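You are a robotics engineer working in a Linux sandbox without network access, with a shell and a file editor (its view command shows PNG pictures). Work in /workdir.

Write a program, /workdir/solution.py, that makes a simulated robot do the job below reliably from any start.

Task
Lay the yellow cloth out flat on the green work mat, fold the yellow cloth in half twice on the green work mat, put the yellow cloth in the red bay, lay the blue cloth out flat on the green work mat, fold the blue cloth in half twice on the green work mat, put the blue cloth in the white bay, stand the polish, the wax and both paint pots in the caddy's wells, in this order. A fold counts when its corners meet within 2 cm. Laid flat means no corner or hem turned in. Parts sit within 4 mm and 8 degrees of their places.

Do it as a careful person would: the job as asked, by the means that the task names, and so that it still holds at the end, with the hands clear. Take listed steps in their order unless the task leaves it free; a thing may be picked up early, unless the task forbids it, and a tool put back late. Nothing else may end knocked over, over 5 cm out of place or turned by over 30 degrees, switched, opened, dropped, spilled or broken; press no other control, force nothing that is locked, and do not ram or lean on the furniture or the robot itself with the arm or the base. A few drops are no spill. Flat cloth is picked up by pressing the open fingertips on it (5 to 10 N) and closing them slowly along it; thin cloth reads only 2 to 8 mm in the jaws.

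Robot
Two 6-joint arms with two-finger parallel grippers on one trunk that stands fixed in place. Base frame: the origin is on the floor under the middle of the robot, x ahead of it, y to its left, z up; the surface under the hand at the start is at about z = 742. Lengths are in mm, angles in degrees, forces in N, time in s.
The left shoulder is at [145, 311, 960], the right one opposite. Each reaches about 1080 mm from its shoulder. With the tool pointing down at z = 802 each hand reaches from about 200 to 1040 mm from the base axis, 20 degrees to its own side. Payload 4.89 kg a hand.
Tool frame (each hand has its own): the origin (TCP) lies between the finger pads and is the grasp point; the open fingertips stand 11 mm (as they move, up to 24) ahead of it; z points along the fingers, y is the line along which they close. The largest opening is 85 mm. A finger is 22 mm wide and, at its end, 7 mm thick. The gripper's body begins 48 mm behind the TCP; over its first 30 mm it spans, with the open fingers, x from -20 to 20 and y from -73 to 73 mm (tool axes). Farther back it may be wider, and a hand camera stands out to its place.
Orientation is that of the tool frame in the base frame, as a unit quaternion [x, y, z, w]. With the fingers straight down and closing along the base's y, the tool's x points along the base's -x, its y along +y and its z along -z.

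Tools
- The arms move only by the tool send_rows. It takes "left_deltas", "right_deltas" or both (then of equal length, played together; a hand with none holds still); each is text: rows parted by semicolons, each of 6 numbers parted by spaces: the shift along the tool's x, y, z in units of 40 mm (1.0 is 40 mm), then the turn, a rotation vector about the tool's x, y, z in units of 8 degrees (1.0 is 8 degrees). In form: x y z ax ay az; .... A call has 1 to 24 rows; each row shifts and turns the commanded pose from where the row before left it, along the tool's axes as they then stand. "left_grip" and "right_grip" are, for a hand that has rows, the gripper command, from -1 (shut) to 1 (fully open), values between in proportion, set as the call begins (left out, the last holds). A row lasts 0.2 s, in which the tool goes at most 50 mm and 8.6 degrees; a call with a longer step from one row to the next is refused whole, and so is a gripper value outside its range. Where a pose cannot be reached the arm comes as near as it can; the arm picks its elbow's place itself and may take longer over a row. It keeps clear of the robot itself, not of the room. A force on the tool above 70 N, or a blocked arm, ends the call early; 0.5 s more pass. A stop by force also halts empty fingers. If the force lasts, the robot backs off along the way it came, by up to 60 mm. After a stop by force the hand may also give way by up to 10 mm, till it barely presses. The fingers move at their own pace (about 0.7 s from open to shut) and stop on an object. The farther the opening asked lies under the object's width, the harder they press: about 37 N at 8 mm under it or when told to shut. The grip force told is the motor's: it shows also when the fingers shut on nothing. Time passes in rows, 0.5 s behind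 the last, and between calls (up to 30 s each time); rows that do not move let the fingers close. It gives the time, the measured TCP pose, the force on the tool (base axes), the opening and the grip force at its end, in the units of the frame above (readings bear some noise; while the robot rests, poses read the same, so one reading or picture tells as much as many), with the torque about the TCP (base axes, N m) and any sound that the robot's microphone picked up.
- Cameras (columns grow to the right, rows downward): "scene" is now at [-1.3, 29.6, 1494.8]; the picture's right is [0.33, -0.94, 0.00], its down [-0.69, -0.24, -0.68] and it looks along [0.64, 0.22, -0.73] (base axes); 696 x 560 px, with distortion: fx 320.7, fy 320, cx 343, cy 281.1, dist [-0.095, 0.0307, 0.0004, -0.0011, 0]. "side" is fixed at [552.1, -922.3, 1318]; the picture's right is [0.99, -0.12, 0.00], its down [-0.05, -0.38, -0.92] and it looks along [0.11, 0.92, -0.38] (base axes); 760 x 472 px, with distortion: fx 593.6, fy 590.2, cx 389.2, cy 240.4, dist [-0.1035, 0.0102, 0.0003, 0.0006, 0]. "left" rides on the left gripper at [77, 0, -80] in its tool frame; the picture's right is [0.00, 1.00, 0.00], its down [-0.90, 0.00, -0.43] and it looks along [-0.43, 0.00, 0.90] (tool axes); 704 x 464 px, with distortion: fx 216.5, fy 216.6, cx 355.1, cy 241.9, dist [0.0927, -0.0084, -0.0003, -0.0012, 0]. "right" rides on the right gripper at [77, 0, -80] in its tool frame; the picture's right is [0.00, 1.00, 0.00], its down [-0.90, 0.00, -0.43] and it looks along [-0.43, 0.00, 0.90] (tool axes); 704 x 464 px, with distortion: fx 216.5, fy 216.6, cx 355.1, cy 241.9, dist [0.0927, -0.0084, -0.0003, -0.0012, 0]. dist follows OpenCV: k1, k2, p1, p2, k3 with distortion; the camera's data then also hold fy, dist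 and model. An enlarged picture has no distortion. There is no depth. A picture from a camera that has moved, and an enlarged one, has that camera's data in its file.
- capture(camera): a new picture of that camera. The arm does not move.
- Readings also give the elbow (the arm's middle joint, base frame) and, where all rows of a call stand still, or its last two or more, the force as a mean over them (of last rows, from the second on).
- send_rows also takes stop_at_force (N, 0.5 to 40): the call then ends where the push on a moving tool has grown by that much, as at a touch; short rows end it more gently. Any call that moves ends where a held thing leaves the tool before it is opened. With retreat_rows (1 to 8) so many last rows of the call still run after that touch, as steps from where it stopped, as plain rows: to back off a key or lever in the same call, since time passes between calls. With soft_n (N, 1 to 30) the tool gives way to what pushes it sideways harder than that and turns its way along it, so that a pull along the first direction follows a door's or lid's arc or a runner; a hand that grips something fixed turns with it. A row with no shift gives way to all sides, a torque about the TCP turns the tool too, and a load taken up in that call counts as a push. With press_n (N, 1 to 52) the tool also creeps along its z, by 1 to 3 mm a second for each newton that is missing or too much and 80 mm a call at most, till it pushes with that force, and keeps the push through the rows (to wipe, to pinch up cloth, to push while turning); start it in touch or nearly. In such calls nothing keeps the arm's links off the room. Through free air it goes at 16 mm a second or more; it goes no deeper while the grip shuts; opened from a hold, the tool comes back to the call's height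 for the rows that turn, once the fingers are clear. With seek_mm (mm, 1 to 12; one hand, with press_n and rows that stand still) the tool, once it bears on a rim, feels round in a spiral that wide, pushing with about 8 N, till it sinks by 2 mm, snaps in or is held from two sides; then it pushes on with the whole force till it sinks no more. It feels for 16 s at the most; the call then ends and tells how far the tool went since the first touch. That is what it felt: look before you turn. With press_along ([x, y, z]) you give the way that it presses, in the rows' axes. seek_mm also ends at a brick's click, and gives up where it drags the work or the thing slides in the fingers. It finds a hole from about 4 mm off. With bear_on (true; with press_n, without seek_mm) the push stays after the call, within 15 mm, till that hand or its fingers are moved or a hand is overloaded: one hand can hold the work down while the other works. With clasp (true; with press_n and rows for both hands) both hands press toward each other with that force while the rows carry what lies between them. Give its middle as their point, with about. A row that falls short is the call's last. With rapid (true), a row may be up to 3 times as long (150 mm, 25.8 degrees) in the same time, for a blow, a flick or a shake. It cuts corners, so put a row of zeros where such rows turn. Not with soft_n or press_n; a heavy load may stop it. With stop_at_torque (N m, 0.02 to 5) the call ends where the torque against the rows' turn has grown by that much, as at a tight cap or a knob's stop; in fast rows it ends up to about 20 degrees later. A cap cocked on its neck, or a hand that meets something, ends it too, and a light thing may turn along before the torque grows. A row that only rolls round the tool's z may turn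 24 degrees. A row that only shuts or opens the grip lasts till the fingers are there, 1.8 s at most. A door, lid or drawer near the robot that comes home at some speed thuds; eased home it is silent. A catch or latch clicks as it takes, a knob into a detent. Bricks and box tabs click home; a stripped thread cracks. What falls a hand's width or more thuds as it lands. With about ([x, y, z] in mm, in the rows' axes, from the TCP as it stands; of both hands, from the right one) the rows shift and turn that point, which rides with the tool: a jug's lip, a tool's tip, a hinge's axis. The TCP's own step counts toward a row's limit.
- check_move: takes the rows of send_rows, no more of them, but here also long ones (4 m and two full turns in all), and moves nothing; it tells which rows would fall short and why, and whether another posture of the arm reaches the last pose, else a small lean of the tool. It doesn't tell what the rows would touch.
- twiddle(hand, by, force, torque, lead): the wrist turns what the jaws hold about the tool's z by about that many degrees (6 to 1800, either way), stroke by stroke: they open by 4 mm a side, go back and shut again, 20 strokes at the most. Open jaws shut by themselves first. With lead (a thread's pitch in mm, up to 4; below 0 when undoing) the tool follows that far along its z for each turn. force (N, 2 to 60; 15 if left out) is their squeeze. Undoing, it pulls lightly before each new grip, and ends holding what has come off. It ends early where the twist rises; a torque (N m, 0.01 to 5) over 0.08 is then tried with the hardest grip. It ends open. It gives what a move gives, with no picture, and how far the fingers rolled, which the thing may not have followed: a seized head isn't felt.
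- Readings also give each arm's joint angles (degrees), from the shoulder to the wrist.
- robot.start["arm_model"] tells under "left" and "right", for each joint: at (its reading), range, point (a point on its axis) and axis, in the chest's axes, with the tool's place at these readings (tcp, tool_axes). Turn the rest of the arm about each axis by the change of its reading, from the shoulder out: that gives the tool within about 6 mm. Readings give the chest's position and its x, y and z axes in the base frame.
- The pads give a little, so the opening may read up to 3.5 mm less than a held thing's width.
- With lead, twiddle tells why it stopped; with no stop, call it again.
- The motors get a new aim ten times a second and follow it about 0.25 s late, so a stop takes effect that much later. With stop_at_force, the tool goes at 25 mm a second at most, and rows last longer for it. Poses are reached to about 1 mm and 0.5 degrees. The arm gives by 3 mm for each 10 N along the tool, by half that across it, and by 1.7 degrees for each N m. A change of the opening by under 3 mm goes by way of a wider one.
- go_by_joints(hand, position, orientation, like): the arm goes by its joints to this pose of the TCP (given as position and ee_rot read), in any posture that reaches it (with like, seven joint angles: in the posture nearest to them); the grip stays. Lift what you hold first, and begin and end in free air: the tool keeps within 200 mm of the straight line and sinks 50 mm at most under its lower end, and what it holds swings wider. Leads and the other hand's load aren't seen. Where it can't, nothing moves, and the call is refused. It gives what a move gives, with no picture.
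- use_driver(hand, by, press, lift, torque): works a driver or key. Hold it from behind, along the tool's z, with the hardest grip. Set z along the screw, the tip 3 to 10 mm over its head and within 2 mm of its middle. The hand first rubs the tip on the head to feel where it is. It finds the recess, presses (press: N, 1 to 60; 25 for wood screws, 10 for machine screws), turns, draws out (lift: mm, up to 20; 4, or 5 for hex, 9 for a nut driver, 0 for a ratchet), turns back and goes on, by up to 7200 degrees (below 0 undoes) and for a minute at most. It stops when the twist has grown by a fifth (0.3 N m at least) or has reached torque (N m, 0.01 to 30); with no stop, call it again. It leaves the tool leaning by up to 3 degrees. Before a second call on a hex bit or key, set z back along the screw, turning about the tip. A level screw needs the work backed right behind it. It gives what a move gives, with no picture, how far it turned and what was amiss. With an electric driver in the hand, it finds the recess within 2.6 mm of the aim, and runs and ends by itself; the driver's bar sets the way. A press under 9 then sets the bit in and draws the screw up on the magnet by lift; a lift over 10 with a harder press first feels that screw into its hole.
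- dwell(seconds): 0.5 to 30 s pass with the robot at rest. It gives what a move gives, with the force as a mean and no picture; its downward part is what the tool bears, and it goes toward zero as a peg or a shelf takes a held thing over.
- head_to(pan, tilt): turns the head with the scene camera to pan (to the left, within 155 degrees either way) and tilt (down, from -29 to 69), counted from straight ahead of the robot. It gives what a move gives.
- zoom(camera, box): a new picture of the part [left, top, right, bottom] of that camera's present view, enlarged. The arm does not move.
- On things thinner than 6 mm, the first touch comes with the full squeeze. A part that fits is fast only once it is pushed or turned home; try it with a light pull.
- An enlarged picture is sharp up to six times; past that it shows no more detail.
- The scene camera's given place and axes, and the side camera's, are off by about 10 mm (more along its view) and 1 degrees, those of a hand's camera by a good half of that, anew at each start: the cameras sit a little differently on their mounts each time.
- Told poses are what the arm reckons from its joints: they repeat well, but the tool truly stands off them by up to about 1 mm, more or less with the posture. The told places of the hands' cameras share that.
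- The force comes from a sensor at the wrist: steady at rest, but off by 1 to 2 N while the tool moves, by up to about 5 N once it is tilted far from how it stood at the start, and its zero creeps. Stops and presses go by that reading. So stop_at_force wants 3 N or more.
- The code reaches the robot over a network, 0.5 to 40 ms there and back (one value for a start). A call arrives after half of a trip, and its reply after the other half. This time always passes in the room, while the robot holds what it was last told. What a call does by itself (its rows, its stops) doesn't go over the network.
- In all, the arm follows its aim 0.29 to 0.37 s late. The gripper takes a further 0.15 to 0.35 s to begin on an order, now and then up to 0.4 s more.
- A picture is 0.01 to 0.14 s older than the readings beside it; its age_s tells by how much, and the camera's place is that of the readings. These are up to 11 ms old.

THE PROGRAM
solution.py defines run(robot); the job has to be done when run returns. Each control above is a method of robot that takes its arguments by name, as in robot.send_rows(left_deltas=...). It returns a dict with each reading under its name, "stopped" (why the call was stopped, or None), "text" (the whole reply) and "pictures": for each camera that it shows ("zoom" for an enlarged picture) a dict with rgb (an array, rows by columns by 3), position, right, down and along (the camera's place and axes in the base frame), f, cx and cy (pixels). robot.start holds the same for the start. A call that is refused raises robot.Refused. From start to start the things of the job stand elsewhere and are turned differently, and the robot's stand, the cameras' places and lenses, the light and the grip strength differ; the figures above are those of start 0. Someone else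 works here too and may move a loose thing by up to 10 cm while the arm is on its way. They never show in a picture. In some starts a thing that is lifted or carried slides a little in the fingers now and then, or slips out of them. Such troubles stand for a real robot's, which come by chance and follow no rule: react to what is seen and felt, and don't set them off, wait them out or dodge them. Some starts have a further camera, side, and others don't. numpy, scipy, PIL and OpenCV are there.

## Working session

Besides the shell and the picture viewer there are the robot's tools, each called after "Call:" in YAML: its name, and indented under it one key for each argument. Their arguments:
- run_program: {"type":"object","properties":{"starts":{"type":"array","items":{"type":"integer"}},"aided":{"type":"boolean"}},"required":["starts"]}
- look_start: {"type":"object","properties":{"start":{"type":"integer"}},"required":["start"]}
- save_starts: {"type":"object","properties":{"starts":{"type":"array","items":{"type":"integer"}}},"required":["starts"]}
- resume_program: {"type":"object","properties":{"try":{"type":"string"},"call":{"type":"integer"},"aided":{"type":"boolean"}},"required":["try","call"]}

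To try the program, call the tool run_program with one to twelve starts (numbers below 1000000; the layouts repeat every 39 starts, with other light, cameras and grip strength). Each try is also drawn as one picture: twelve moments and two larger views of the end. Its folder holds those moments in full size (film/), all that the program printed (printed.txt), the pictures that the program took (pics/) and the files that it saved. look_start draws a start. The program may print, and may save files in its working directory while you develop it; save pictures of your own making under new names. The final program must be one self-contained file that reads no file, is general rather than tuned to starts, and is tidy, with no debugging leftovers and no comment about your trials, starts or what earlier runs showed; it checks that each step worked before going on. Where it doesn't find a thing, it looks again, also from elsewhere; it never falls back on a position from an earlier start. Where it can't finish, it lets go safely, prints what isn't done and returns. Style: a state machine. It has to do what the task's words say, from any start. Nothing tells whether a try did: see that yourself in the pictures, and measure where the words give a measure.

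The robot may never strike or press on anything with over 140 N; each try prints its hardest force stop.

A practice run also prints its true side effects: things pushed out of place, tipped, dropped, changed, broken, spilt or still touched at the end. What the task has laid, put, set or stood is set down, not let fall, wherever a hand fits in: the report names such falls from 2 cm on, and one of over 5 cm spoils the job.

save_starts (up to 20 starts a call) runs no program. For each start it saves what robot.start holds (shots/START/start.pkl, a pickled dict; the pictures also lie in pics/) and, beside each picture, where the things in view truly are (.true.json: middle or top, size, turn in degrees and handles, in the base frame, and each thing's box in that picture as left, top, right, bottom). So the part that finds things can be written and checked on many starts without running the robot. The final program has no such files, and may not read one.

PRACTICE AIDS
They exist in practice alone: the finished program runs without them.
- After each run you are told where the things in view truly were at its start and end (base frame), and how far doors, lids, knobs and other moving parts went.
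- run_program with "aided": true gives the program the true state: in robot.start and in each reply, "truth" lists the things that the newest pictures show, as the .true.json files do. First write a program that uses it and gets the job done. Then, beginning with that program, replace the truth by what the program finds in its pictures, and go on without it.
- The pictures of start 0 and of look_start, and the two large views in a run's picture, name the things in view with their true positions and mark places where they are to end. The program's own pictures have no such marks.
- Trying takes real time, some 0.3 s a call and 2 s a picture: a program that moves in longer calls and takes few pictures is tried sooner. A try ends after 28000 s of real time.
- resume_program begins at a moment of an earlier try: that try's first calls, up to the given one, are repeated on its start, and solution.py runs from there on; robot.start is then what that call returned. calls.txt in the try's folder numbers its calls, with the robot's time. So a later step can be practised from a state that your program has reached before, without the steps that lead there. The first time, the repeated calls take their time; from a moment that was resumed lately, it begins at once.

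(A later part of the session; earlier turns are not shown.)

```bash
cd /workdir && cat src/d_outline.py src/e_bench.py src/g_job.py
```

```text
# ---------------------------------------------------------------- a cloth's outline

SIDE = 250.0
Vertex = namedtuple("Vertex", "index place inward angle corner")


def ramp(value, zero, one):
    return float(np.clip((value - zero) / (one - zero), 0, 1))


def cloth_rim(view, colour, centre, half, caddy, height=2.0):
    """The rim of the largest patch of that colour: anticlockwise, a point to each mm."""
    points = grid(centre, half, 1.0)
    top = cv2.GaussianBlur(view.sample(at_height(points, height), balanced(view.rgb)), (0, 0), 0.8)
    over_caddy = (np.abs(caddy.offsets(points)) < CADDY_HALF + 12).all(axis=-1)
    mask = colour_mask(top, colour, np.where(over_caddy, 1.0, 0.55)).astype(np.uint8)
    mask = cv2.morphologyEx(cv2.medianBlur(mask, 3), cv2.MORPH_CLOSE, np.ones((3, 3)))
    mask = largest_patch(mask)
    if mask.sum() < 3000:
        return None
    contour = cv2.findContours(mask.astype(np.uint8), cv2.RETR_EXTERNAL, cv2.CHAIN_APPROX_NONE)[0][0]
    rim = gaussian_filter1d(points[contour[:, 0, 1], contour[:, 0, 0]], 1.0, axis=0, mode="wrap")
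    if cv2.contourArea(rim.astype(np.float32), oriented=True) < 0:
        rim = rim[::-1]
    run = np.r_[0, np.cumsum(np.linalg.norm(np.diff(rim, axis=0), axis=1))]
    return np.column_stack([np.interp(np.arange(run[-1]), run, column) for column in rim.T])


class Outline:
    """What a cloth's rim, seen from above, tells about how it lies."""

    def __init__(self, rim):
        self.rim = rim
        self.contour = rim.astype(np.float32)
        self.open = cv2.contourArea(self.contour) / SIDE ** 2
        centre, size, angle = cv2.minAreaRect(self.contour)
        self.frame = Frame(centre, wrap(angle, 90))
        self.half = np.abs(self.frame.offsets(rim)).max(axis=0)
        self.vertices = self._vertices()
        self.corners = self._corners()
        self.sides = np.linalg.norm(np.roll(self.corners, -1, axis=0) - self.corners, axis=1)
        self.gaps = np.array([max(-self.depth(corner), 0) for corner in self.corners])

    def _chords(self, near, far):
        def ahead(by):
            return np.roll(self.rim, -by, axis=0) @ [1, 1j]
        return ahead(-near) - ahead(-far), ahead(far) - ahead(near)

    def _turning(self, near, far):
        before, after = self._chords(near, far)
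        return np.angle(after / before, deg=True)

    def _vertices(self):
        """The rim's points, each with how much it looks like one of the cloth's own corners."""
        turning, fine, wide = self._turning(0, 12), self._turning(1, 7), self._turning(4, 24)
        before, after = self._chords(3, 20)
        vertices = []
        for i in np.flatnonzero((turning > 24) & (turning == maximum_filter1d(turning, 29, mode="wrap"))):
            inward = 1j * (before[i] / abs(before[i]) + after[i] / abs(after[i]))
            corner = ramp(fine[i], 50, 75) * ramp(wide[i], 55, 78) * (0.4 + 0.6 * ramp(wide[i], 135, 108))
            vertices.append(Vertex(i, self.rim[i], unit([inward.real, inward.imag]), 180 - wide[i], corner))
        return vertices

    def depth(self, point):
        """How far inside the rim a point lies."""
        return cv2.pointPolygonTest(self.contour, (float(point[0]), float(point[1])), True)

    def waviness(self, a, b):
        """How far the rim between two vertices strays from the straight line, on its straighter side."""
        gaps = np.roll(gap_to_segment(self.rim, a.place, b.place), -a.index)
        return min(part.max() for part in np.split(gaps, [(b.index - a.index) % len(gaps)]))

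    def gap(self, point):
        return float(np.linalg.norm(self.rim - point, axis=1).min())

    def crossing(self, point, direction):
        """The rim's point next to a point, on the line through it in that direction."""
        offsets = np.abs(turned(self.rim - point, -bearing(direction)))
        return self.rim[(offsets @ [1, 8]).argmin()]

    def _corners(self):
        """Where the hems of a four-sided cloth meet or would meet, anticlockwise from the near right."""
        corners = self.frame.at(SQUARE * self.half)
        for corner in corners:
            rim = np.roll(self.rim, -np.linalg.norm(self.rim - corner, axis=1).argmin(), axis=0)
            skip = int(min(8 + 1.5 * self.gap(corner), len(rim) / 12))
            span = len(rim) // 12
            (a, p), (b, q) = (cv2.fitLine(hem.astype(np.float32), cv2.DIST_L1, 0, 0.01, 0.01).reshape(2, 2)
                              for hem in (rim[skip:skip + span], rim[-skip - span:-skip]))
            if abs(across(a) @ b) > 0.8:
                corner[:] = p + a * ((q - p) @ across(b)) / (a @ across(b))
        return corners


# ---------------------------------------------------------------- the bench and its supplies

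class Supply:
    def __init__(self, kind, well_y):
        self.kind, self.well_y = kind, well_y
        self.place = None
        self.stowed = False


class Bench:
    """Knows where the mat, the caddy and the supplies are, and handles the supplies."""

    def __init__(self, arms):
        self.arms = arms
        self.eye = Eye(arms)
        self.mat = self.caddy = None
        self.supplies = [Supply(kind, y) for kind, y in WELLS]

    def vantage(self, xy, height, yaw=0.0):
        p = self.arms.leaned(LEFT, pose(xy, height, yaw))
        if p is None:
            raise Setback("no place to look from")
        return p

    def aside(self):
        """Where the right hand waits, out of the left one's way and sight."""
        return pose([430, self.mat.centre[1] - 420], 200, 50)

    def room_at(self, place):
        """Whether fingers can work there: on the table, clear of the caddy and of the supplies."""
        return (self.mat.offsets(place)[0] > 15 - MAT_HALF[0]
                and (np.abs(self.caddy.offsets(place)) - CADDY_HALF).max() > 35
                and all(norm(s.place - place) > s.kind.radius + 55 for s in self.loose()))

    def free_depth(self):
        """How far behind its middle the mat is free of supplies."""
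        return min((self.mat.offsets(s.place)[0] - s.kind.radius for s in self.loose()), default=260.0)

    def overviews(self):
        views = []
        for offset, height, yaw in (((30, 120), 320, 0), ((20, 90), 320, 75), ((120, 140), 220, 0),
                                    ((20, 40), 320, -75), ((0, -130), 200, -90)):
            self.arms.travel({LEFT: self.vantage(self.mat.at(offset), height, yaw), RIGHT: RIGHT_REST}, 85)
            views.append(self.eye.whole())
        return views

    def survey(self):
        """Finds the mat, calibrates the camera on it, and finds the caddy and the supplies."""
        robot = self.arms.robot
        self.mat = find_mat(View(robot.capture(camera="scene")["pictures"]["scene"]))
        for pan in (15, 40, -15):
            if self.mat is None:
                self.arms.travel({RIGHT: RIGHT_REST})
                robot.head_to(pan=pan, tilt=50)
                self.mat = find_mat(View(robot.capture(camera="scene")["pictures"]["scene"]))
        if self.mat is None:
            raise Setback("the mat is not to be seen")
        pictures = [view.picture for view in self.overviews()]
        self.eye.mount, self.mat, agreement = calibrate(pictures, self.mat)
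        if agreement < 0.7:
            raise Setback("the pictures of the mat disagree")
        self.arms.wall_y = self.mat.centre[1] + WALL_OFFSET
        views = [View(picture, self.eye.mount) for picture in pictures]
        self.locate_caddy(views[::-1], Frame(self.mat.at(CADDY_OFFSET), self.mat.yaw))
        self.locate_supplies(views)

    def locate_caddy(self, views, near):
        for view in views:
            caddy = find_caddy(view, near)
            if caddy is not None:
                self.caddy = caddy
                return
        raise Setback("the caddy is not to be seen")

    def loose(self):
        """The supplies that are known to stand outside the caddy."""
        return [s for s in self.supplies if not s.stowed and s.place is not None]

    def locate_supplies(self, views):
        taken = [(self.caddy.at([0, y]), 35) for _, y in WELLS]
        for supply in self.supplies:
            if not supply.stowed:
                supply.place = find_supply(views, supply.kind, self.mat.at([90, 150]), (310, 300), 1.5, taken)
                if supply.place is not None:
                    taken.append((supply.place, supply.kind.radius))

    def level(self, xy):
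        """The height of the surface there: the caddy's floor, the mat or the table."""
        if (np.abs(self.caddy.offsets(xy)) < CADDY_HALF).all():
            return CADDY_FLOOR
        return 0.0 if (np.abs(self.mat.offsets(xy)) < MAT_HALF).all() else -2.0

    def sight(self, kind, near, yaw, half=25):
        """Looks closely for such a thing standing near a place."""
        foot = self.level(near)
        top = foot + kind.height
        self.arms.travel({LEFT: self.vantage(near, top + 80, yaw)}, 85)
        view = self.eye.enlarged(near, half + kind.lid + 12, top)
        lifted = kind._replace(height=top, band_height=kind.band_height + foot)
        return find_supply([view], lifted, near, half, 0.7)

    def grips(self, supply, goal=None):
        """The pose to take a supply with most room for the fingers, and the same at the goal."""
        others = [s for s in self.loose() if s is not supply]
        choices = []
        for yaw in range(-120, 91, 15):
            ends = [pose(xy, self.level(xy) + supply.kind.grip + lift, yaw)
                    for lift in (0, 55) for xy in (supply.place, supply.place if goal is None else goal)]
            ends = self.arms.pitched(LEFT, ends, 24)
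            if ends is None:
                continue
            jaws = supply.place + np.outer([-1, 1], heading(yaw + 90)) * (supply.kind.radius + 28)
            gaps = [gap_to_segment(s.place, *jaws) - s.kind.radius for s in others]
            gaps.extend((np.abs(self.caddy.offsets(jaws)) - CADDY_HALF).max(axis=1))
            choices.append((min(gaps + [35]) - 0.6 * abs(ends[0][4]) - 0.02 * abs(yaw), ends[:2]))
        return max(choices, key=lambda choice: choice[0])[1] if choices else None

    def take(self, supply, goal=None):
        """Grips a supply where a last look finds it; returns the poses that grips() gives."""
        kind = supply.kind
        ends = self.grips(supply, goal)
        if ends is None:
            raise Setback(f"the {kind.name} is out of reach")
        supply.place = self.sight(kind, supply.place, ends[0][3])
        if supply.place is None:
            raise Setback(f"the {kind.name} is no longer where it was")
        grip = np.r_[supply.place, ends[0][2:]]
        self.arms.move(LEFT, raised(grip, kind.height - kind.grip + 10), opening=2 * kind.radius + 22)
        if self.arms.feel(LEFT, grip, 5, 5):
            raise Setback(f"the fingers met something beside the {kind.name}")
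        self.arms.stay([LEFT], 2, opening=2 * kind.radius - 10)
        if not self.holds(kind):
            raise Setback(f"the fingers missed the {kind.name}")
        return grip, ends[1]

    def holds(self, kind):
        return abs(self.arms.width(LEFT) + 1 - 2 * kind.radius) < 4

    def carry_height(self, supply, start, goal):
        """How high a supply's foot must be to pass over what stands along a straight way."""
        tops = [s.kind.height for s in self.loose() if s is not supply
                and gap_to_segment(s.place, start, goal) < s.kind.radius + supply.kind.radius + 24]
        way = np.linspace(start, goal, 30)
        if (np.abs(self.caddy.offsets(way)) < CADDY_HALF + supply.kind.radius + 15).all(axis=1).any():
            tops.append(CADDY_TOP + 14)
        return max(tops, default=0) + 8

    def let_go(self, kind):
        self.arms.stay([LEFT], 2, opening=2 * kind.radius + 14)
        self.arms.move(LEFT, raised(self.arms.pose(LEFT), kind.height - kind.grip + 12), step=20)

    def in_the_way(self):
        return [s for s in self.loose() if self.mat.offsets(s.place)[0] - s.kind.radius < WORK_FAR]

    def set_down(self, supply, offsets):
        """Stands a supply at the first of these places on the mat that is free and in reach."""
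        spot = next((p for p in self.mat.at(offsets)
                     if all(norm(s.place - p) > 72 for s in self.loose() if s is not supply)
                     and self.arms.pitched(LEFT, [pose(p, 80)], 16) and self.grips(supply, p)), None)
        if spot is None:
            raise Setback(f"no room for the {supply.kind.name}")
        grip, goal = self.take(supply, spot)
        lift = self.carry_height(supply, supply.place, spot)
        supply.place = None
        self.arms.follow([{LEFT: raised(grip, lift), "step": 20}, {LEFT: raised(goal, lift)},
                          {LEFT: raised(goal, 5), "step": 20}], step=30)
        self.arms.feel(LEFT, raised(goal, -1), 2, 4)
        at = self.arms.pose(LEFT)
        self.let_go(supply.kind)
        supply.place = self.sight(supply.kind, spot, goal[3])
        if supply.place is None:
            raise Setback(f"the {supply.kind.name} does not stand where it was put")
        aside = turned(supply.place - at[:2], -goal[3])
        DBG('  e', aside, goal[3:5])
        if norm(aside) < 4:
            self.eye.mount[0] -= 0.4 * aside[1]

    def park(self, supply):
        """Stands a supply behind the part of the mat that the cloths need."""
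        def cost(offset):
            spot = self.mat.at(offset)
            return 2 * self.carry_height(supply, supply.place, spot) + 0.1 * norm(spot - supply.place) - offset[0]

        self.set_down(supply, sorted(itertools.product((275, 255, 240, 225), range(-130, 191, 80)), key=cost))

    def stow(self, supply):
        """Stands a supply in its well."""
        arms, kind, yaw = self.arms, supply.kind, self.caddy.yaw + 90
        gate = self.caddy.at([75, CADDY_HALF[1] + 70])
        upright = self.grips(supply)
        if upright is None or upright[0][4]:
            self.set_down(supply, self.mat.offsets(gate) + [[0, 0], [0, 80], [-80, 0], [-80, 80]])
        well = self.caddy.at([0, supply.well_y])
        arms.travel({LEFT: self.vantage(well, CADDY_TOP + 80, yaw)}, 85)
        well = find_well(self.eye.enlarged(well, 45, CADDY_TOP), kind, well, 12)
        if well is None:
            raise Setback(f"the well for the {kind.name} is not to be seen")
        self.caddy.centre += well - self.caddy.at([0, supply.well_y])
        grip = self.take(supply)[0]
        ahead = (grip - arms.pose(LEFT))[:2] @ heading(grip[3])
        low = kind.grip + self.carry_height(supply, grip[:2], gate)
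        high = max(low, kind.grip + CADDY_TOP + 20)
        supply.place = None
        arms.follow([{LEFT: pose(grip, low, grip[3]), "step": 20}, {LEFT: pose(gate, low, grip[3])},
                     {LEFT: pose(gate, low, yaw)}, {LEFT: pose(gate, high, yaw)},
                     {LEFT: pose(self.caddy.at([75, supply.well_y]), high, yaw)},
                     {LEFT: pose(well, high, yaw)}], step=35)
        self.insert(kind, pose(well - ahead * heading(yaw), kind.grip + CADDY_FLOOR, yaw))
        self.let_go(kind)
        seen = self.sight(kind, well, yaw, 6)
        DBG('  seen', None if seen is None else seen - well)
        if seen is None or norm(seen - well) > 4:
            raise Setback(f"the {kind.name} does not stand in its well")
        supply.stowed = True

    def insert(self, kind, seated):
        """Lowers the held supply into a well, trying places round about while it meets the rim."""
        tries = [(1.8 * (i + j % 2 / 2), 1.5 * j) for i in range(-4, 5) for j in range(-1, 2)]
        for offset in sorted(tries, key=lambda o: np.hypot(o[0], 1.5 * o[1])):
            goal = shifted(seated, turned(offset, seated[3]))
            self.arms.move(LEFT, raised(goal, CADDY_TOP + 3), step=10)
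            self.arms.feel(LEFT, goal, 2.5, 5)
            DBG('  ins', self.arms.pose(LEFT) - seated, self.arms.force(LEFT))
            if self.arms.pose(LEFT)[2] < seated[2] + 9:
                return
            self.arms.move(LEFT, raised(self.arms.pose(LEFT), 4), step=10, rest=0)
        raise Setback(f"the {kind.name} does not go into its well")


# ---------------------------------------------------------------- the job

def is_spread(outline):
    return outline.open > 0.9 and np.abs(outline.sides - SIDE).max() < 14 and outline.gaps.max() < 40


def is_strip(outline):
    return (np.abs(outline.sides - [125, 250, 125, 250]).max() < 14 and outline.gaps.max() < 12)


def is_square(outline):
    return np.abs(outline.sides - 125).max() < 14 and outline.gaps.max() < 12


class Job:
    """The state machine: each state is a method that does one step and returns the next state."""

    def __init__(self, robot):
        self.robot = robot
        self.arms = Arms(robot)
        self.bench = Bench(self.arms)
        self.cloths = [Cloth(self.bench, colour) for colour in BAYS]
        self.dressed = 0

    @property
    def cloth(self):
        return self.cloths[0]

    def run(self):
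        state, setbacks = self.survey, 0
        for _ in range(200):
            try:
                last = state  # DBG
                state = state()
                if NOTE(self, last, state): break  # DBG
            except (Setback, self.robot.Refused) as trouble:
                DBG('SETBACK', state.__name__, str(trouble)[:90], *[(self.arms.pose(h).round(), self.arms.width(h)) for h in HANDS])
                setbacks += 1
                state = self.recover
            if state is None or setbacks > 25:
                break

    def survey(self):
        self.bench.survey()
        return self.clear_mat

    def clear_mat(self):
        bench = self.bench
        if any(s.place is None for s in bench.supplies):
            bench.locate_supplies(bench.overviews())
        if not bench.in_the_way():
            return self.inspect
        bench.park(min(bench.in_the_way(), key=lambda s: (s.kind is not POLISH, -s.place[0])))
        return self.clear_mat

    def inspect(self):
        cloth = self.cloth
        places = [(0, LANE_Y + 20), HEAPS[cloth.colour], (-160, 100), (0, -150)]
        outline = cloth.find(places if cloth.outline else places[1:] + places[:1])
        if not is_spread(outline):
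            return self.trail if self.bench.mat.offsets(outline.frame.centre)[1] > 280 else self.spread
        if outline.gaps.max() > 8:
            return self.dress if self.dressed < 3 else self.spread
        return self.fold_once

    def trail(self):
        self.cloth.trail(self.cloth.choose_point())
        return self.inspect

    def unfold(self):
        self.cloth.trail(self.cloth.choose_point(35))
        return self.inspect

    def spread(self):
        grips = self.cloth.choose_pair()
        if grips is None:
            return self.trail
        self.dressed = 0
        self.cloth.spread(grips)
        return self.inspect

    def dress(self):
        self.dressed += 1
        self.cloth.dress(self.cloth.outline.gaps.argmax())
        return self.inspect

    def check(self, half, level):
        hands = np.mean([self.arms.pose(h)[:2] for h in HANDS], axis=0)
        return self.cloth.look(hands + half, 190, 260, level)

    def fold_once(self):
        self.cloth.fold_once()
        outline = self.check([75, 0], 4)
        return self.inspect if outline is None else self.fold_twice if is_strip(outline) else self.unfold

    def fold_twice(self):
        self.cloth.fold_twice()
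        outline = self.check([0, 70], 6)
        return self.inspect if outline is None else self.put_away if is_square(outline) else self.unfold

    def put_away(self):
        self.cloth.put_away()
        self.cloth.look(self.bench.caddy.at(BAYS[self.cloth.colour]), 120, 200, 10)
        NOTE(self, self.put_away, self.put_away)  # DBG
        self.cloths.pop(0)
        return self.inspect if self.cloths else self.stow

    def stow(self):
        bench = self.bench
        supply = next((s for s in bench.supplies if not s.stowed), None)
        if supply is None:
            return None
        if supply.place is None:
            bench.locate_supplies(bench.overviews())
        if supply.place is None:
            raise Setback(f"the {supply.kind.name} is not to be seen")
        bench.stow(supply)
        return self.stow

    def recover(self):
        """Sets down what the hands hold, and lets go of it."""
        arms, mat = self.arms, self.bench.mat
        if self.bench.caddy is None:
            return self.survey
        shut = {h: arms.pose(h) for h in HANDS if arms.width(h) < 15}
        if any(arms.width(h) > 0.5 and p[2] > 25 for h, p in shut.items()):
            room = min(min(mat.offsets(p[:2])[0] + 150, p[2]) for p in shut.values())
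            arms.follow([{h: np.r_[p[:2] - turned([max(room, 0), 0], mat.yaw), 25, p[3:]] for h, p in shut.items()}], step=20)
        for hand in HANDS:
            if arms.width(hand) < 60:
                self.cloths[0].let_go([hand], arms.width(hand) + 22) if self.cloths else arms.stay([hand], 2, opening=arms.width(hand) + 15)
        return self.clear_mat if self.cloths else self.stow
```

```bash
cd /workdir && cat dev/dbg.py dev/main.py dev/lib2.py dev/e25.py dev/e27.py dev/res.py /tmp/res.py dev/mk.sh dev/log.sh
```

```text
import pickle, time
np.set_printoptions(suppress=True, precision=1, linewidth=200)
class Spy:
    """dev wrapper: counts calls, keeps truth, saves pictures"""
    def __init__(s, robot):
        SPY.append(s); s._r=robot; s.start=robot.start; s.Refused=robot.Refused; s.calls=0; s.truth={}; s.last=dict(robot.start); s.pots=[]
        s._note(robot.start,'start')
        if 'left_position' not in s.start:
            s.start=dict(s.dwell(seconds=0.5))
    def _note(s,rep,name):
        s.last.update(rep)
        T=rep.get('truth') or []
        for t in T: s.truth[t['name']]=t
        if T: s.pots=[t for t in T if t['name']=='paint pot'] or s.pots
        for c,p in (rep.get('pictures') or {}).items():
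            d=dict(p); d['rgb']=cv2.imencode('.png',np.ascontiguousarray(p['rgb'][...,::-1]))[1]
            d['truth']=dict(s.truth); d['pots']=s.pots; d['tag']=getattr(s,'tag','') if 'tag' in s.__dict__ else ''
            d['readings']={k:v for k,v in s.last.items() if k.startswith(('left_','right_','time'))}
            pickle.dump(d,open(f'c{s.calls:04d}_{c}.pkl','wb'))
    def __getattr__(s,n):
        f=getattr(s._r,n)
        def g(**kw):
            rep=f(**kw); s.calls+=1; s._note(rep,n)
            if n=='send_rows':
                o={k:v for k,v in kw.items() if 'deltas' not in k}
                for h in HANDS:
                    if h+'_deltas' in kw:
                        r=np.array([x.split() for x in kw[h+'_deltas'].split(';')],float)
                        print(s.calls,rep['time_s'],h[0],len(r),r[:,:3].sum(0)*40,o,'->',np.array(rep[h+'_position'])-[0,0,766],'F',rep[h+'_wrist_force'],'m',rep.get(h+'_mean force',[0,0,'-'])[2],'w',rep[h+'_width'],(rep['stopped'] or '')[:60],file=TRACE,flush=True)
                x=[l for l in rep['text'].split('\n') if l and not l.startswith(('left_','right_','chest','head','time','stops so')) and 'joints allow' not in l and 'as was asked' not in l]
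                if x: DBG('      TEXT',x)
            return rep
        return g
    def st(s,h,tag=''):
        L=s.last; print(tag,'c',s.calls,'t',L['time_s'],h[0],L[h+'_position'],'F',L[h+'_wrist_force'],'w',L[h+'_width'])
    def cl(s,n='yellow cloth',tag=''):
        t=s.truth[n]; print('   ',tag,'c',s.calls,np.array(t['own_corners']).astype(int).tolist(),t['lies_open'],t['top_z']); return np.array(t['own_corners'])
LOG=open('log.txt','w')
SPY=[]; TRACE=open('trace.txt','w')
def DBG(*a):
    s=SPY[0] if SPY else None
    print(f'[{s.calls} {s.last["time_s"]:.0f}s]' if s else '',*a,file=LOG,flush=True)
def TIPS(S,tag,hand='left',box=(280,205,430,345)):
    S.tag='t '+tag; S.zoom(camera=hand,box=list(box)); S.tag=''
def OC(S,col='yellow'):
    return np.array(S.truth[col+' cloth']['own_corners'])-[0,0,742]
def pairs(c):
    D=np.linalg.norm(c[:,None]-c,axis=-1); return np.array([D[0,1],D[1,2],D[2,3],D[3,0],D[0,2],D[1,3]]).round().astype(int)
def TRUE(C,tag):
    S=SPY[0]; TIPS(S,tag); TIPS(S,tag,'right')
    if C.colour+' cloth' in S.truth: c=OC(S,C.colour); DBG('  ',tag,[C.arms.width(h) for h in HANDS],pairs(c),'z',c[:,2])
def NOTE(J,last,nxt):
    S=SPY[0]; B=J.bench; n=last.__name__
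    pickle.dump((B.eye.mount,B.mat.centre,B.mat.yaw,B.caddy.centre,B.caddy.yaw,[s.place for s in B.supplies]),open('state.pk' if J.cloths else 'state2.pk','wb')) if B.caddy else 0
    if J.cloths and J.cloth.outline and (n in('inspect','fold_once','fold_twice') or last==nxt and n=='put_away'):
        o=J.cloth.outline; t=S.truth.get(J.cloth.colour+' cloth')
        DBG(J.cloth.colour[0].upper(),n,'>',nxt.__name__,f'{o.open:.2f}',*((o.sides.round(),o.gaps.round()) if o.open>.85 or n!='inspect' else ()),'T',*((t['lies_open'],pairs(OC(S,J.cloth.colour)) if o.open>.85 or n!='inspect' else '') if t else ()))
    elif n=='stow': DBG('stow',[s.stowed for s in B.supplies])
    return S.last['time_s']>TMAX or STOP(J,n,nxt and nxt.__name__)
TMAX=1100; STOP=lambda J,a,b:False
def run(robot):
    Job(Spy(robot)).run()
def scoop(C,h,edge,inward,yaw,bite=22,op=33,force=5,n=3,lean=7):
    A=C.arms; sl=np.sin(np.radians(lean)); g=tilted(pose(edge+(bite-op/2)*inward,(op/2+7)*sl-1,yaw),lean*inward)
    A.travel({h:raised(g,55)},op,rest=0); C.press({h:g},force)
    ws=np.linspace(op,0,n+1)
    for a,b in zip(ws,ws[1:]):
        A.move(h,raised(shifted(A.aims[h],inward*(a-b)/2),tip_retreat(a)-tip_retreat(b)-(a-b)/2*sl*(b>5 or lean>12)),opening=b)
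        if h==LEFT: TIPS(SPY[0],f'w{b}',h,(295,205,415,305))
        DBG('scoop',h,A.width(h),A.force(h))
    return pose(edge+bite*inward,0,yaw)
def run(robot):
    S,A,B=setup(robot); C=Cloth(B,'yellow')
    o=C.look(B.mat.at([0,65]),190,260,4); k=o.corners; DBG(k.ravel(),o.sides,o.gaps,OC(S).ravel())
    yaw=bearing(k[1]-k[0]+k[2]-k[3]); X=heading(yaw); Y=across(X)
    tip=lambda p:o.rim[np.linalg.norm(o.rim-p,axis=1).argmin()]
    A.travel({LEFT:pose(k[2]+[60,60],200)})
    gR=scoop(C,RIGHT,tip(k[0]),heading(yaw+45),yaw-45)
    A.move(RIGHT,tilted(raised(gR,9),35*X),step=10)
    gL=scoop(C,LEFT,tip(k[1]),heading(yaw+135),yaw+45); TRUE(C,'pinched'); DBG('gap',hand_gap(A.aims),OC(S).ravel())
    eR=k[3]+24*heading(yaw-45); eL=k[2]+24*heading(yaw-135); goal=k[2]
    def st(a):
        s=(1-np.cos(a))/2; h=8+92*np.sin(a); turn=-45+90*a/np.pi; lean=25*max(0,-np.cos(a))
        return {RIGHT:tilted(pose(gR[:2]+s*(eR-gR[:2]),h+3,yaw+turn),35*X),LEFT:tilted(pose(gL[:2]+s*(eL-gL[:2]),h,yaw-turn),-8*X-lean*Y),'step':14}
    C.carry([st(a) for a in np.radians([15,30,50,70,90])],rest=0); TRUE(C,'up'); DBG(OC(S).ravel(),A.force(LEFT),A.force(RIGHT))
    C.carry([st(a) for a in np.radians([110,130,150,165,180])],rest=2); TRUE(C,'over')
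    C.let_go(HANDS)
    o=C.look(goal-60*X-60*Y,150,220,6); DBG('fold2',o.sides,o.gaps,OC(S).ravel(),pairs(OC(S)))
    CLOSE(S,B,goal,-60,60)
    inward=heading(yaw-135); way=[pose(goal+d*inward,h,yaw-45) for d,h in ((50,35),(50,7),(-15,6),(-15,25),(16,25),(16,8),(16,-3))]
    A.travel({LEFT:way[0]},0,rest=0); A.follow([{LEFT:p,'step':s} for p,s in zip(way[1:],(10,6,20,20,10))],rest=0); A.move(LEFT,way[-1],step=2,stop_at_force=3,rest=0)
    o=C.look(goal-60*X-60*Y,150,220,6); DBG('dressed',o.sides,o.gaps,OC(S).ravel(),pairs(OC(S)))
    CLOSE(S,B,goal,-60,60)
def run(robot):
    S,A,B=setup(robot); C=Cloth(B,'yellow')
    o=C.look(B.mat.at([0,65]),190,260,4); k=o.corners; DBG(k.ravel(),o.sides,o.gaps,OC(S).ravel())
    yaw=bearing(k[1]-k[0]+k[2]-k[3]); X=heading(yaw); Y=across(X)
    A.travel({LEFT:pose(k[1]+[90,0],150,0)})
    gR=scoop(C,RIGHT,k[0]+2*heading(yaw+45),heading(yaw+45),yaw-45,lean=0,bite=24,op=36,force=6)
    A.move(RIGHT,tilted(raised(shifted(gR,8*X+8*Y),36),38*X),step=10)
    box=(255,165,455,345)
    def L(x,y,h): return tilted(pose(k[1]-x*X+y*Y,h,yaw),45*Y)
    A.travel({LEFT:L(62,-5,50)},26)
    A.move(LEFT,L(62,-5,15),step=10); TIPS(S,'ready',LEFT,box); TIPS(S,'ready',RIGHT,(280,165,480,345)); DBG('gap',hand_gap(A.aims),A.force(LEFT),OC(S).ravel())
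    A.move(LEFT,L(62,32,15),step=8); TIPS(S,'in',LEFT,box); DBG('gap',hand_gap(A.aims),A.force(LEFT),OC(S).ravel())
    A.move(LEFT,L(17,29,15),step=6); TIPS(S,'traced',LEFT,box); TIPS(S,'traced',RIGHT,(280,165,480,345)); DBG(A.force(LEFT),OC(S).ravel())
    A.move(LEFT,L(17,24,11),opening=13); A.move(LEFT,L(17,21,8),opening=0); TIPS(S,'shut',LEFT,box); DBG(A.width(LEFT),A.force(LEFT),OC(S).ravel())
    gL=k[1]-17*X+21*Y
    eR=k[3]+26*heading(yaw-45); eL=k[2]-17*X-21*Y; goal=k[2]
    def st(a):
        s=(1-np.cos(a))/2; h=10+90*np.sin(a); turn=-45+90*a/np.pi
        return {RIGHT:tilted(pose(gR[:2]+s*(eR-gR[:2]),h+1,yaw+turn),35*X),LEFT:tilted(pose(gL+s*(eL-gL),h,yaw),-8*np.sin(a)*X+45*np.cos(a)*Y),'step':14}
    C.carry([st(a) for a in np.radians([18,35,50,70,90])],rest=0); TRUE(C,'up'); DBG(OC(S).ravel(),A.force(LEFT),A.force(RIGHT))
    C.carry([st(a) for a in np.radians([110,130,150,165,180])],rest=2); TRUE(C,'over')
    A.follow([{LEFT:raised(A.aims[LEFT],4),RIGHT:A.aims[RIGHT]}],opening=16,rest=2)
    C.let_go(HANDS,16)
    o=C.look(goal-60*X-60*Y,150,220,6); DBG('fold2',o.sides,o.gaps,OC(S).ravel(),pairs(OC(S)))
    CLOSE(S,B,goal,-60,60)
import sys,pickle,numpy as np
st=pickle.load(open(f'/workdir/runs/{sys.argv[1]}/state.pk','rb'))
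L=lambda v:None if v is None else np.round(v,3).tolist()
open('/tmp/res.py','w').write(f'''
def setup(robot):
    S=Spy(robot); A=Arms(S); B=Bench(A)
    B.eye.mount=np.array({L(st[0])}); B.mat=Frame({L(st[1])},{st[2]}); B.caddy=Frame({L(st[3])},{st[4]})
    for s,p in zip(B.supplies,{[L(p) for p in st[5]]}): s.place=np.array(p)
    A.wall_y=B.mat.centre[1]+WALL_OFFSET
    pickle.dump((B.eye.mount,B.mat.centre,B.mat.yaw,B.caddy.centre,B.caddy.yaw,[s.place for s in B.supplies]),open('state.pk','wb'))
    return S,A,B
def LOOK(S,C,tag=''):
    S.tag='look '+C.colour; o=C.look(C.bench.mat.at([0,100]),225,330); S.tag=''; t=S.truth[C.colour+' cloth']; c=np.array(t['own_corners'])
    DBG('LOOK',tag,round(o.open,2),t['lies_open'],'top',t['top_z']-742,'half',o.half,'gaps',o.gaps,'sides',np.linalg.norm(c-np.roll(c,-1,0),axis=1).round(),'z',c[:,2]-742)
    return o,c
def CLOSE(S,B,xy,yaw=0,half=45):
    B.arms.travel({{LEFT:B.vantage(xy-20*heading(yaw),70,yaw)}},85); S.tag='close'; B.eye.enlarged(xy,half); S.tag=''
''')

def setup(robot):
    S=Spy(robot); A=Arms(S); B=Bench(A)
    B.eye.mount=np.array([2.269, -3.429, -4.246, 0.182, -0.406, 0.069]); B.mat=Frame([640.166, 244.559],-0.056692413314897556); B.caddy=Frame([652.651, 54.076],-0.1057318791208246)
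    for s,p in zip(B.supplies,[[915.672, 434.004], [914.464, 273.231], [915.951, 353.827], [915.433, 194.067]]): s.place=np.array(p)
    A.wall_y=B.mat.centre[1]+WALL_OFFSET
    pickle.dump((B.eye.mount,B.mat.centre,B.mat.yaw,B.caddy.centre,B.caddy.yaw,[s.place for s in B.supplies]),open('state.pk','wb'))
    return S,A,B
def LOOK(S,C,tag=''):
    S.tag='look '+C.colour; o=C.look(C.bench.mat.at([0,100]),225,330); S.tag=''; t=S.truth[C.colour+' cloth']; c=np.array(t['own_corners'])
    DBG('LOOK',tag,round(o.open,2),t['lies_open'],'top',t['top_z']-742,'half',o.half,'gaps',o.gaps,'sides',np.linalg.norm(c-np.roll(c,-1,0),axis=1).round(),'z',c[:,2]-742)
    return o,c
def CLOSE(S,B,xy,yaw=0,half=45):
    B.arms.travel({LEFT:B.vantage(xy-20*heading(yaw),70,yaw)},85); S.tag='close'; B.eye.enlarged(xy,half); S.tag=''
#!/bin/bash
cd /workdir; cat src/*.py dev/dbg.py "$@" > solution.py; python3 -m pyflakes solution.py 2>/dev/null | head; python3 -c "import ast;ast.parse(open('/workdir/solution.py').read())"; date
#!/bin/bash
for r in /workdir/runs/$1*; do echo "== $(basename $r)"; sed 's/np.float64(\([^)]*\))/\1/g; s/array(\([^)]*\))/\1/g; s/\. /  /g; s/\.,/,/g; s/\.\]/]/g; s/  */ /g; s/\(\.[0-9][0-9]\)[0-9]*/\1/g' $r/log.txt | grep -E "${2:-.}" | cut -c1-${3:-220}; done
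```

```bash
cd /workdir && ls runs | tail -14 | tr '\n' ' '; for r in 045 046 047 048; do dev/log.sh $r . 200 | tail -12; done; cat dev/tagged.py; cat dev/e24.py
```

```text
037_start37 037_start7 038_start37 039_start12 040_start12 041_start12 042_start12 043_start3 044_start3 045_start3 046_start3 047_start3 048_start3 049_start3 == 045_start3
[12 251s] shut ('l', 575, -20, 4.9, 10.64, 2.3) ('r', 726, 20, 4.9, 9.81, 3.2)
[14 251s] pinched [2.3, 3.2] [218 6 224 13 221 221] z [15 6 1 3]
[17 252s] lifted [2.3, 2.1] [218 5 224 11 221 221] z [13 5 1 3]
[25 264s] regrip [3.7, 2.1] [211 5 221 12 214 218] z [12 5 1 3]
[28 267s] up [2.1, 2.1] [49 26 54 11 64 42] z [26 21 1 18]
[33 280s] Y fold_twice > unfold 0.28 [122 138 142 135] [ 7 2 11 12] T 0.28 [17 26 29 13 41 7]
[33 280s] [606 351 10 592 355 2 567 361 1 596 359 6]
== 046_start3
[3 230s] [534.2 181.2 661.2 184.1 659.3 435.8 532.8 438.6] [127 251.7 126.6 257.4] [2.7 2.8 0.6 2.6] [656 434 12 658 187 6 658 186 1 657 434 4]
[11 246s] shut ('r', 671, 0, 1.3, 8.01, 2.3)
[12 248s] gap 22.21
[19 260s] shut ('l', 519, 0, 1.5, 9.06, 1.6)
[21 260s] pinched [1.6, 2.1] [228 11 231 11 229 231] z [14 31 20 3]
[24 264s] up [1.6, 2.1] [206 20 214 9 208 212] z [ 12 141 127 3]
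[24 264s] [671 358 12 635 202 141 636 188 127 672 359 3] [ 0.3 -0.5 0.3] [1.2 2.4 0.3]
[25 264s] D 148.56
[28 268s] over [1.2, 2.1] [39 19 50 12 46 45] z [17 25 15 6]
[32 276s] fold2 [132.3 139 144.5 127.9] [ 3 3 25.5 8.9] [677 368 6 640 392 1 639 374 10 676 364 3] [44 20 39 5 39 46]
[39 289s] dressed [132.1 139.8 140.6 127.5] [ 2.8 3.4 25.1 8.5] [677 368 5 640 392 1 645 377 9 676 364 3] [44 18 34 5 33 46]
== 047_start3
[3 230s] [534.2 181.2 661.2 184.1 659.2 435.9 532.8 438.6] [127 251.9 126.5 257.3] [2.5 2.8 0.6 2.6] [656 434 12 658 187 6 658 186 1 657 434 4]
[12 247s] scoop right 2.3 [-0.6 -0.3 4.4]
[27 267s] scoop left 2.1 [-0.2 -0.2 7.9]
[29 267s] pinched [2.1, 2.1] [233 18 244 8 245 231] z [12 2 1 4]
[29 267s] gap 7.39 [654 433 12 642 201 2 654 188 1 656 432 4]
[32 271s] up [2.1, 2.1] [152 108 188 7 188 155] z [ 11 101 35 4]
[32 271s] [655 433 11 639 312 101 565 270 35 656 432 4] [ 0.5 -1.2 0.4] [0.7 1.8 0.7]
[35 274s] over [2.1, 2.1] [ 20 90 109 6 110 22] z [4 8 3 0]
[39 282s] fold2 [133.5 126.5 126.7 136.9] [ 2.6 5.9 7.2 17 ] [654 442 3 635 438 12 570 364 3 654 434 2] [ 21 99 109 8 115 22]
[46 295s] dressed [132.3 137.1 131 134 ] [ 2.5 5.4 14.3 15.1] [654 442 2 640 444 10 570 364 3 654 434 2] [ 16 107 109 8 115 19]
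[11 247s] scoop right 22.8 [-3 0 5.2]
[12 248s] scoop right 12.0 [-3.2 0.6 7 ]
[13 250s] scoop right 4.4 [-1.9 0.4 6.9]
[22 263s] scoop left 22.3 [ 3.2 -1.4 5.6]
[24 264s] scoop left 9.7 [ 3.8 -0.2 6.3]
[26 266s] scoop left 4.4 [ 0.3 0.7 11.6]
[28 266s] pinched [4.4, 3.9] [243 5 245 6 246 242] z [8 5 1 4]
[28 266s] gap 29.39 [651 433 8 655 190 5 656 187 1 655 432 4]
[31 269s] up [1.6, 3.9] [123 87 119 63 160 114] z [52 34 1 5]
[32 269s] [640 388 51 642 267 34 563 258 1 604 369 5] [ 0.5 -0.6 1.2] [0.7 1.4 0.5]
[36 276s] over [1.6, 3.9] [23 99 81 31 90 54] z [ 4 1 1 13]
[40 284s] fold2 [107.3 168.9 149.7 137.7] [21.7 1.8 28.8 8.2] [637 361 6 649 336 1 550 335 1 616 380 13] [28 99 81 29 91 56]
exec(open('/workdir/dev/sol.py').read())
r,cols,scale=sys.argv[1],int(sys.argv[2]),float(sys.argv[3]); lo,hi=(int(sys.argv[4]),int(sys.argv[5])) if len(sys.argv)>4 else (3,9999)
ims=[];lab=[]
for f in sorted(glob.glob(f'/workdir/runs/{r}*/c*.pkl')):
    d=load(f); c=int(f.split('/c')[-1][:4])
    if lo<=c<=hi and (len(sys.argv)<7 or d['tag'].startswith(sys.argv[6])): ims.append(d['rgb'][...,::-1]); lab.append(f"c{c} {d['tag']}")
cv2.imwrite('/tmp/m.png',montage(ims,cols,scale,lab)); print(len(ims))
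def run(robot):
    S,A,B=setup(robot); C=Cloth(B,'yellow')
    o=C.look(B.mat.at([0,65]),190,260,4); k=o.corners; DBG(k.ravel(),o.sides,o.gaps,OC(S).ravel())
    yaw=bearing(k[1]-k[0]); F=Frame(k[0],yaw); w=o.sides[0]
    tip=lambda p:o.rim[np.linalg.norm(o.rim-p,axis=1).argmin()]
    gR=pose(tip(k[0])+13*heading(yaw+45),0,yaw-45); gL=pose(tip(k[1])+13*heading(yaw+135),0,yaw+45)
    A.travel({LEFT:pose(k[2]+[60,60],200)})
    C.pinch({RIGHT:gR},force=7)
    X=heading(yaw); Y=across(X)
    A.move(RIGHT,tilted(raised(gR,10),35*X),step=10)
    DBG('gap',hand_gap({LEFT:gL,RIGHT:A.aims[RIGHT]}))
    C.pinch({LEFT:gL},force=7); TRUE(C,'pinched')
    def st(y,h,turn,lean,pl=-8,step=14,inset=0):
        return {RIGHT:tilted(pose(gR[:2]+y*Y+inset*X,h+3,yaw+turn),35*X-lean*Y),LEFT:tilted(pose(gL[:2]+y*Y-inset*X,h,yaw-turn),pl*X-lean*Y),'step':step}
    C.carry([st(0,40,-30,0),st(0,110,0,0)],rest=3); TRUE(C,'up'); c=OC(S); DBG(c.ravel(),A.force(LEFT),A.force(RIGHT)); S.tag='w'; B.eye.whole(); S.tag=''
    goal=c[c[:,2]<40,:2].mean(axis=0); D=(goal-gL[:2])@Y-14; DBG('D',D)
    C.carry([st(D*np.sin(a),8+100*np.cos(a),45*a/1.57,25*a/1.57,inset=3*a) for a in np.radians([20,40,60,75,90])],rest=2); TRUE(C,'over')
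    C.let_go(HANDS)
    o=C.look(goal-60*X-60*Y,150,220,6); DBG('fold2',o.sides,o.gaps,OC(S).ravel(),pairs(OC(S)))
    CLOSE(S,B,goal,-60,60)
    o.gaps[2]=12; o.corners[2]=goal
    inward=heading(yaw-135); way=[pose(goal+d*inward,h,yaw-45) for d,h in ((50,35),(50,7),(-15,6),(-15,25),(16,25),(16,8),(16,-3))]
    A.travel({LEFT:way[0]},0,rest=0); A.follow([{LEFT:p,'step':s} for p,s in zip(way[1:],(10,6,20,20,10))],rest=0); A.move(LEFT,way[-1],step=2,stop_at_force=3,rest=0)
    o=C.look(goal-60*X-60*Y,150,220,6); DBG('dressed',o.sides,o.gaps,OC(S).ravel(),pairs(OC(S)))
    CLOSE(S,B,goal,-60,60)
```

```bash
cd /workdir && rm -f /tmp/m.png && python3 dev/tagged.py 047 4 0.5
```

```text
14
```

View /tmp/m.png

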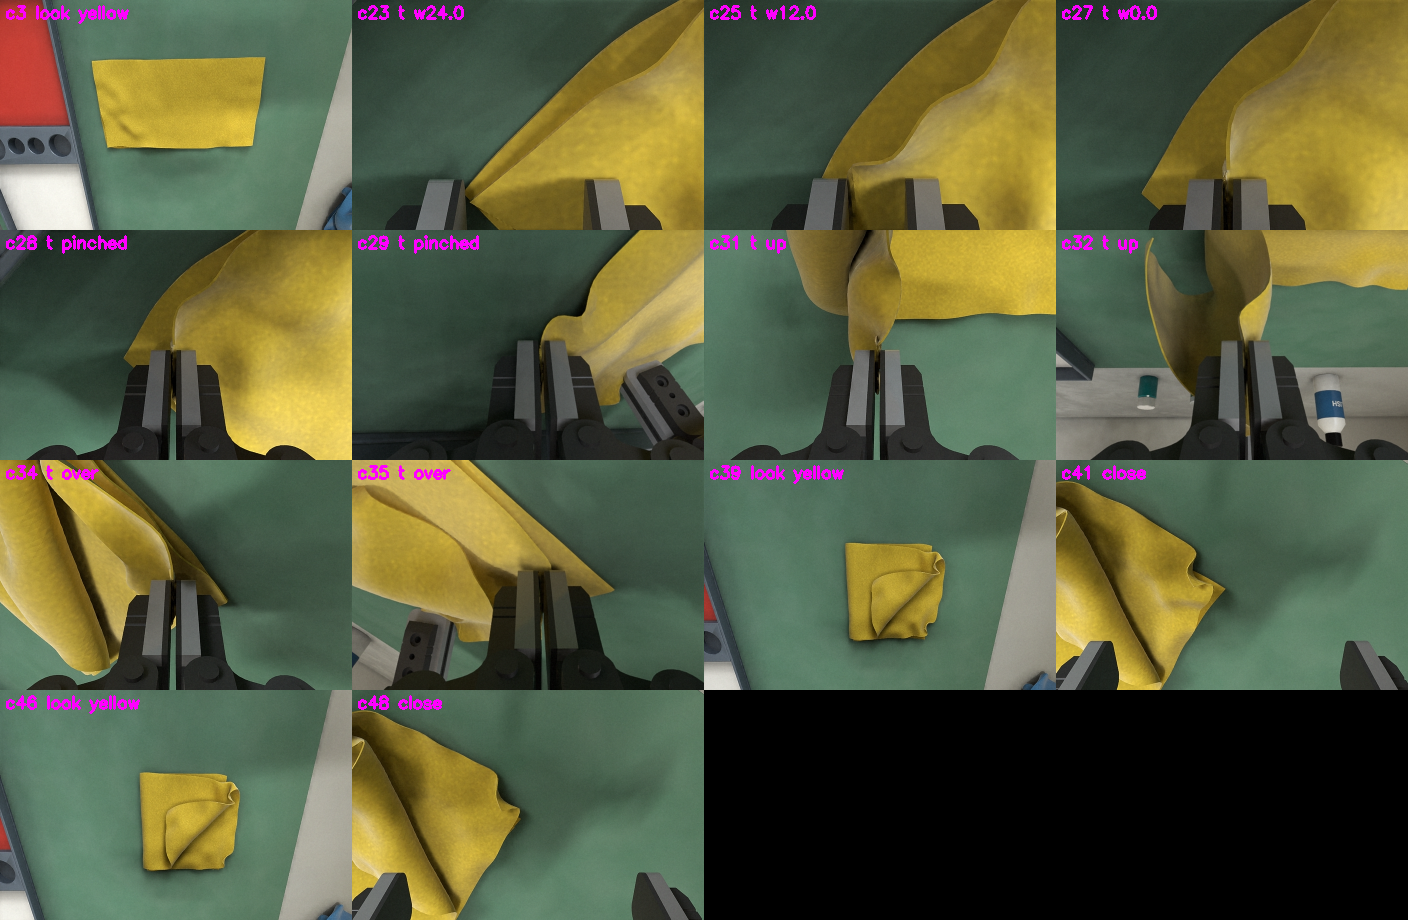

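```bash
cd /workdir && for r in 038 039 040 041 042 043 044; do dev/log.sh $r . 150 | tail -14; done
```

```text
== 038_start37
[2 280s] start 8.1 2.5 [-1.1 -1.2 8 ] 4.9 [ 115 108 -113 -99]
[5 287s] again 3.6 2.5 [-0.3 0.4 1.6] 6.5 [ 111 108 -111 -96]
[8 291s] up [3.1, 2.5] [25 4 26 35 22 29] z [30 17 20 37]
== 039_start12
== 040_start12
[3 240s] LOOK 0.53 0.5 top 12.0 half [ 66.3 132 ] gaps [4.9 2.1 2.1 1.3] sides [233 36 248 13] z [1 1 6 2]
[3 240s] [492.8 237.1 615.2 228.2 638.2 481.7 512.9 494.2]
[3 240s] [498.2 366.4] [627.2 355.1] -5.02
[4 240s] every row is in reach
[15 260s] shut [9.5, 2.7] [499 251 1 536 446 1 518 474 8 498 264 2]
[18 264s] shut [9.5, 2.7] [502 249 1 536 446 1 518 474 8 500 262 2]
[21 267s] shut [9.5, 2.7] [504 247 1 536 446 1 518 474 8 502 261 2]
[24 270s] shut [9.5, 2.7] [503 247 1 536 446 1 518 474 8 502 261 2]
[18 262s] shut [9.5, 2.7] [501 251 1 536 446 1 518 474 7 500 264 2]
[21 264s] shut [9.5, 2.7] [502 249 1 536 446 1 518 474 7 500 262 2]
[24 268s] shut [9.5, 2.7] [502 249 1 536 446 1 518 474 7 500 262 2]
[28 272s] 30 [9.5, 2.7] [497 253 1 540 443 1 522 470 9 497 267 2]
[30 274s] 70 [9.5, 2.7] [498 277 1 543 420 1 526 449 3 498 290 2]
[32 275s] 105 [9.5, 2.7] [499 319 1 538 364 3 513 399 1 499 330 7]
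[33 277s] TEXT ['right hand out of reach, approached as far as the arm can: row 6 (row 6: joint 3 at its end (1 is at the shoulder); short by 6.0 mm a
[33 277s] SHORT left [610.5 416.8 140 -5 -20 -0 ] [ -1.9 -14.1 -0.2 0 0.1 -0.1]
[33 277s] SHORT right [521.3 424.6 140 -5 20 0 ] [ -2.5 -20 -0.1 0.1 -0.1 -0.1]
[35 277s] up [530 385 3 545 395 35 517 419 27 509 397 34] (9.5, [ 0.3, -1 , -0.2]) (2.7, [-0.2, 0.9, -1.9])
[36 281s] over (9.5, [-0.6, -1.2, -1.2], [508.4, 275.7, 14.2, -15.4, 17.1, 31.6]) (2.7, [-1.4, 1.5, -0.6], [597.5, 267.1, 14.7, 5.2, -16.8, 31.4])
[37 281s] [534 385 1 549 367 4 523 389 8 511 372 1]
[41 288s] LOOK fold2 0.29 0.26 top 25.0 half [70.3 70.5] gaps [ 3 13.2 2.2 12.9] sides [24 36 22 26] z [1 5 7 1]
[41 288s] [533 385 1 549 367 5 522 390 7 511 372 1]
== 042_start12
[3 240s] LOOK 0.53 0.5 top 12.0 half [ 66.3 132 ] gaps [4.4 2 1.9 1.8] sides [233 36 248 13] z [1 1 6 2]
[3 240s] [498.2 364.2] [627.2 356 ] -5.04
[14 261s] shut [9.5, 7.5] [493 252 1 534 447 1 516 474 10 492 265 2]
[23 276s] deep [3.7, 3.1] [502 251 1 536 443 1 510 465 6 501 263 2]
[32 286s] deep [3.1, 2.4] [507 263 2 539 433 1 508 452 6 505 276 2]
[34 288s] 60 [2.7, 2.4] [505 286 1 539 405 2 505 422 1 505 300 2]
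[36 290s] 105 [2.7, 2.4] [511 346 1 537 353 23 505 377 16 515 352 13]
[38 294s] over (2.7, [ 0.1, -0.9, 0.5], [513.9, 277.6, 19.1, -18.6, 14.9, 43.5]) (2.4, [-1.4, 1.4, -1.6], [598.5, 272.9, 18.3, 8.4, -14.3, 43.6])
[39 294s] [513 357 9 539 338 6 500 366 1 518 334 1]
[43 302s] LOOK fold2 0.28 0.25 top 27.0 half [70.1 67.8] gaps [2.8 6.1 4.2 1.7] sides [32 47 35 25] z [9 6 2 1]
[43 302s] [513 357 9 539 338 6 501 365 2 518 334 1] [32 47 35 25 16 22]
== 043_start3
[14 252s] shut ('l', 576, -20, 6.4, 2.7, 0.0) ('r', 746, 20, 4.7, 7.6, 2.8)
[24 269s] shut ('l', 576, -20, 4.7, 11.8, 3.2)
[26 269s] pinched [3.2, 2.8] [186 15 214 21 198 202] z [11 3 1 6]
[35 280s] regrip [2.8, 3.2] [175 15 192 9 188 179] z [7 4 1 3]
[38 282s] up [2.8, 3.2] [61 26 26 30 52 31] z [45 28 11 34]
[43 296s] Y fold_twice > unfold 0.27 [119 148 152 111] [ 0 6 30 4] T 0.26 [46 37 29 12 40 37]
[43 296s] [596 328 8 551 333 1 574 361 6 588 336 5]
[50 311s] loop 2.8
[56 324s] Y put_away > put_away 0.27 [123 146 141 124] [ 0 6 21 4] T 0.27 [38 12 26 11 36 27]
[56 324s] [590 95 12 566 123 4 571 126 14 582 103 11]
== 044_start3
[14 254s] shut ('l', 576, -20, 5.3, 13.6, 7.1) ('r', 726, 20, 4.7, 10.5, 4.4)
[16 254s] pinched [7.1, 4.4] [201 9 215 10 209 207] z [13 5 1 5]
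[25 268s] regrip [3.7, 1.6] [191 13 204 5 203 191] z [7 5 1 3]
[28 271s] up [3.2, 1.6] [56 30 24 18 40 43] z [33 34 18 29]
[33 284s] Y fold_twice > unfold 0.27 [124 133 142 135] [12 0 10 19] T 0.26 [16 18 20 9 28 8]
[33 284s] [612 347 7 597 345 1 588 360 2 604 348 3]
[40 299s] loop 2.3
[46 312s] Y put_away > put_away 0.25 [118 132 136 114] [ 4 0 11 12] T 0.26 [12 15 21 7 23 7]
[46 312s] [603 108 12 593 109 5 584 120 9 599 105 7]
```

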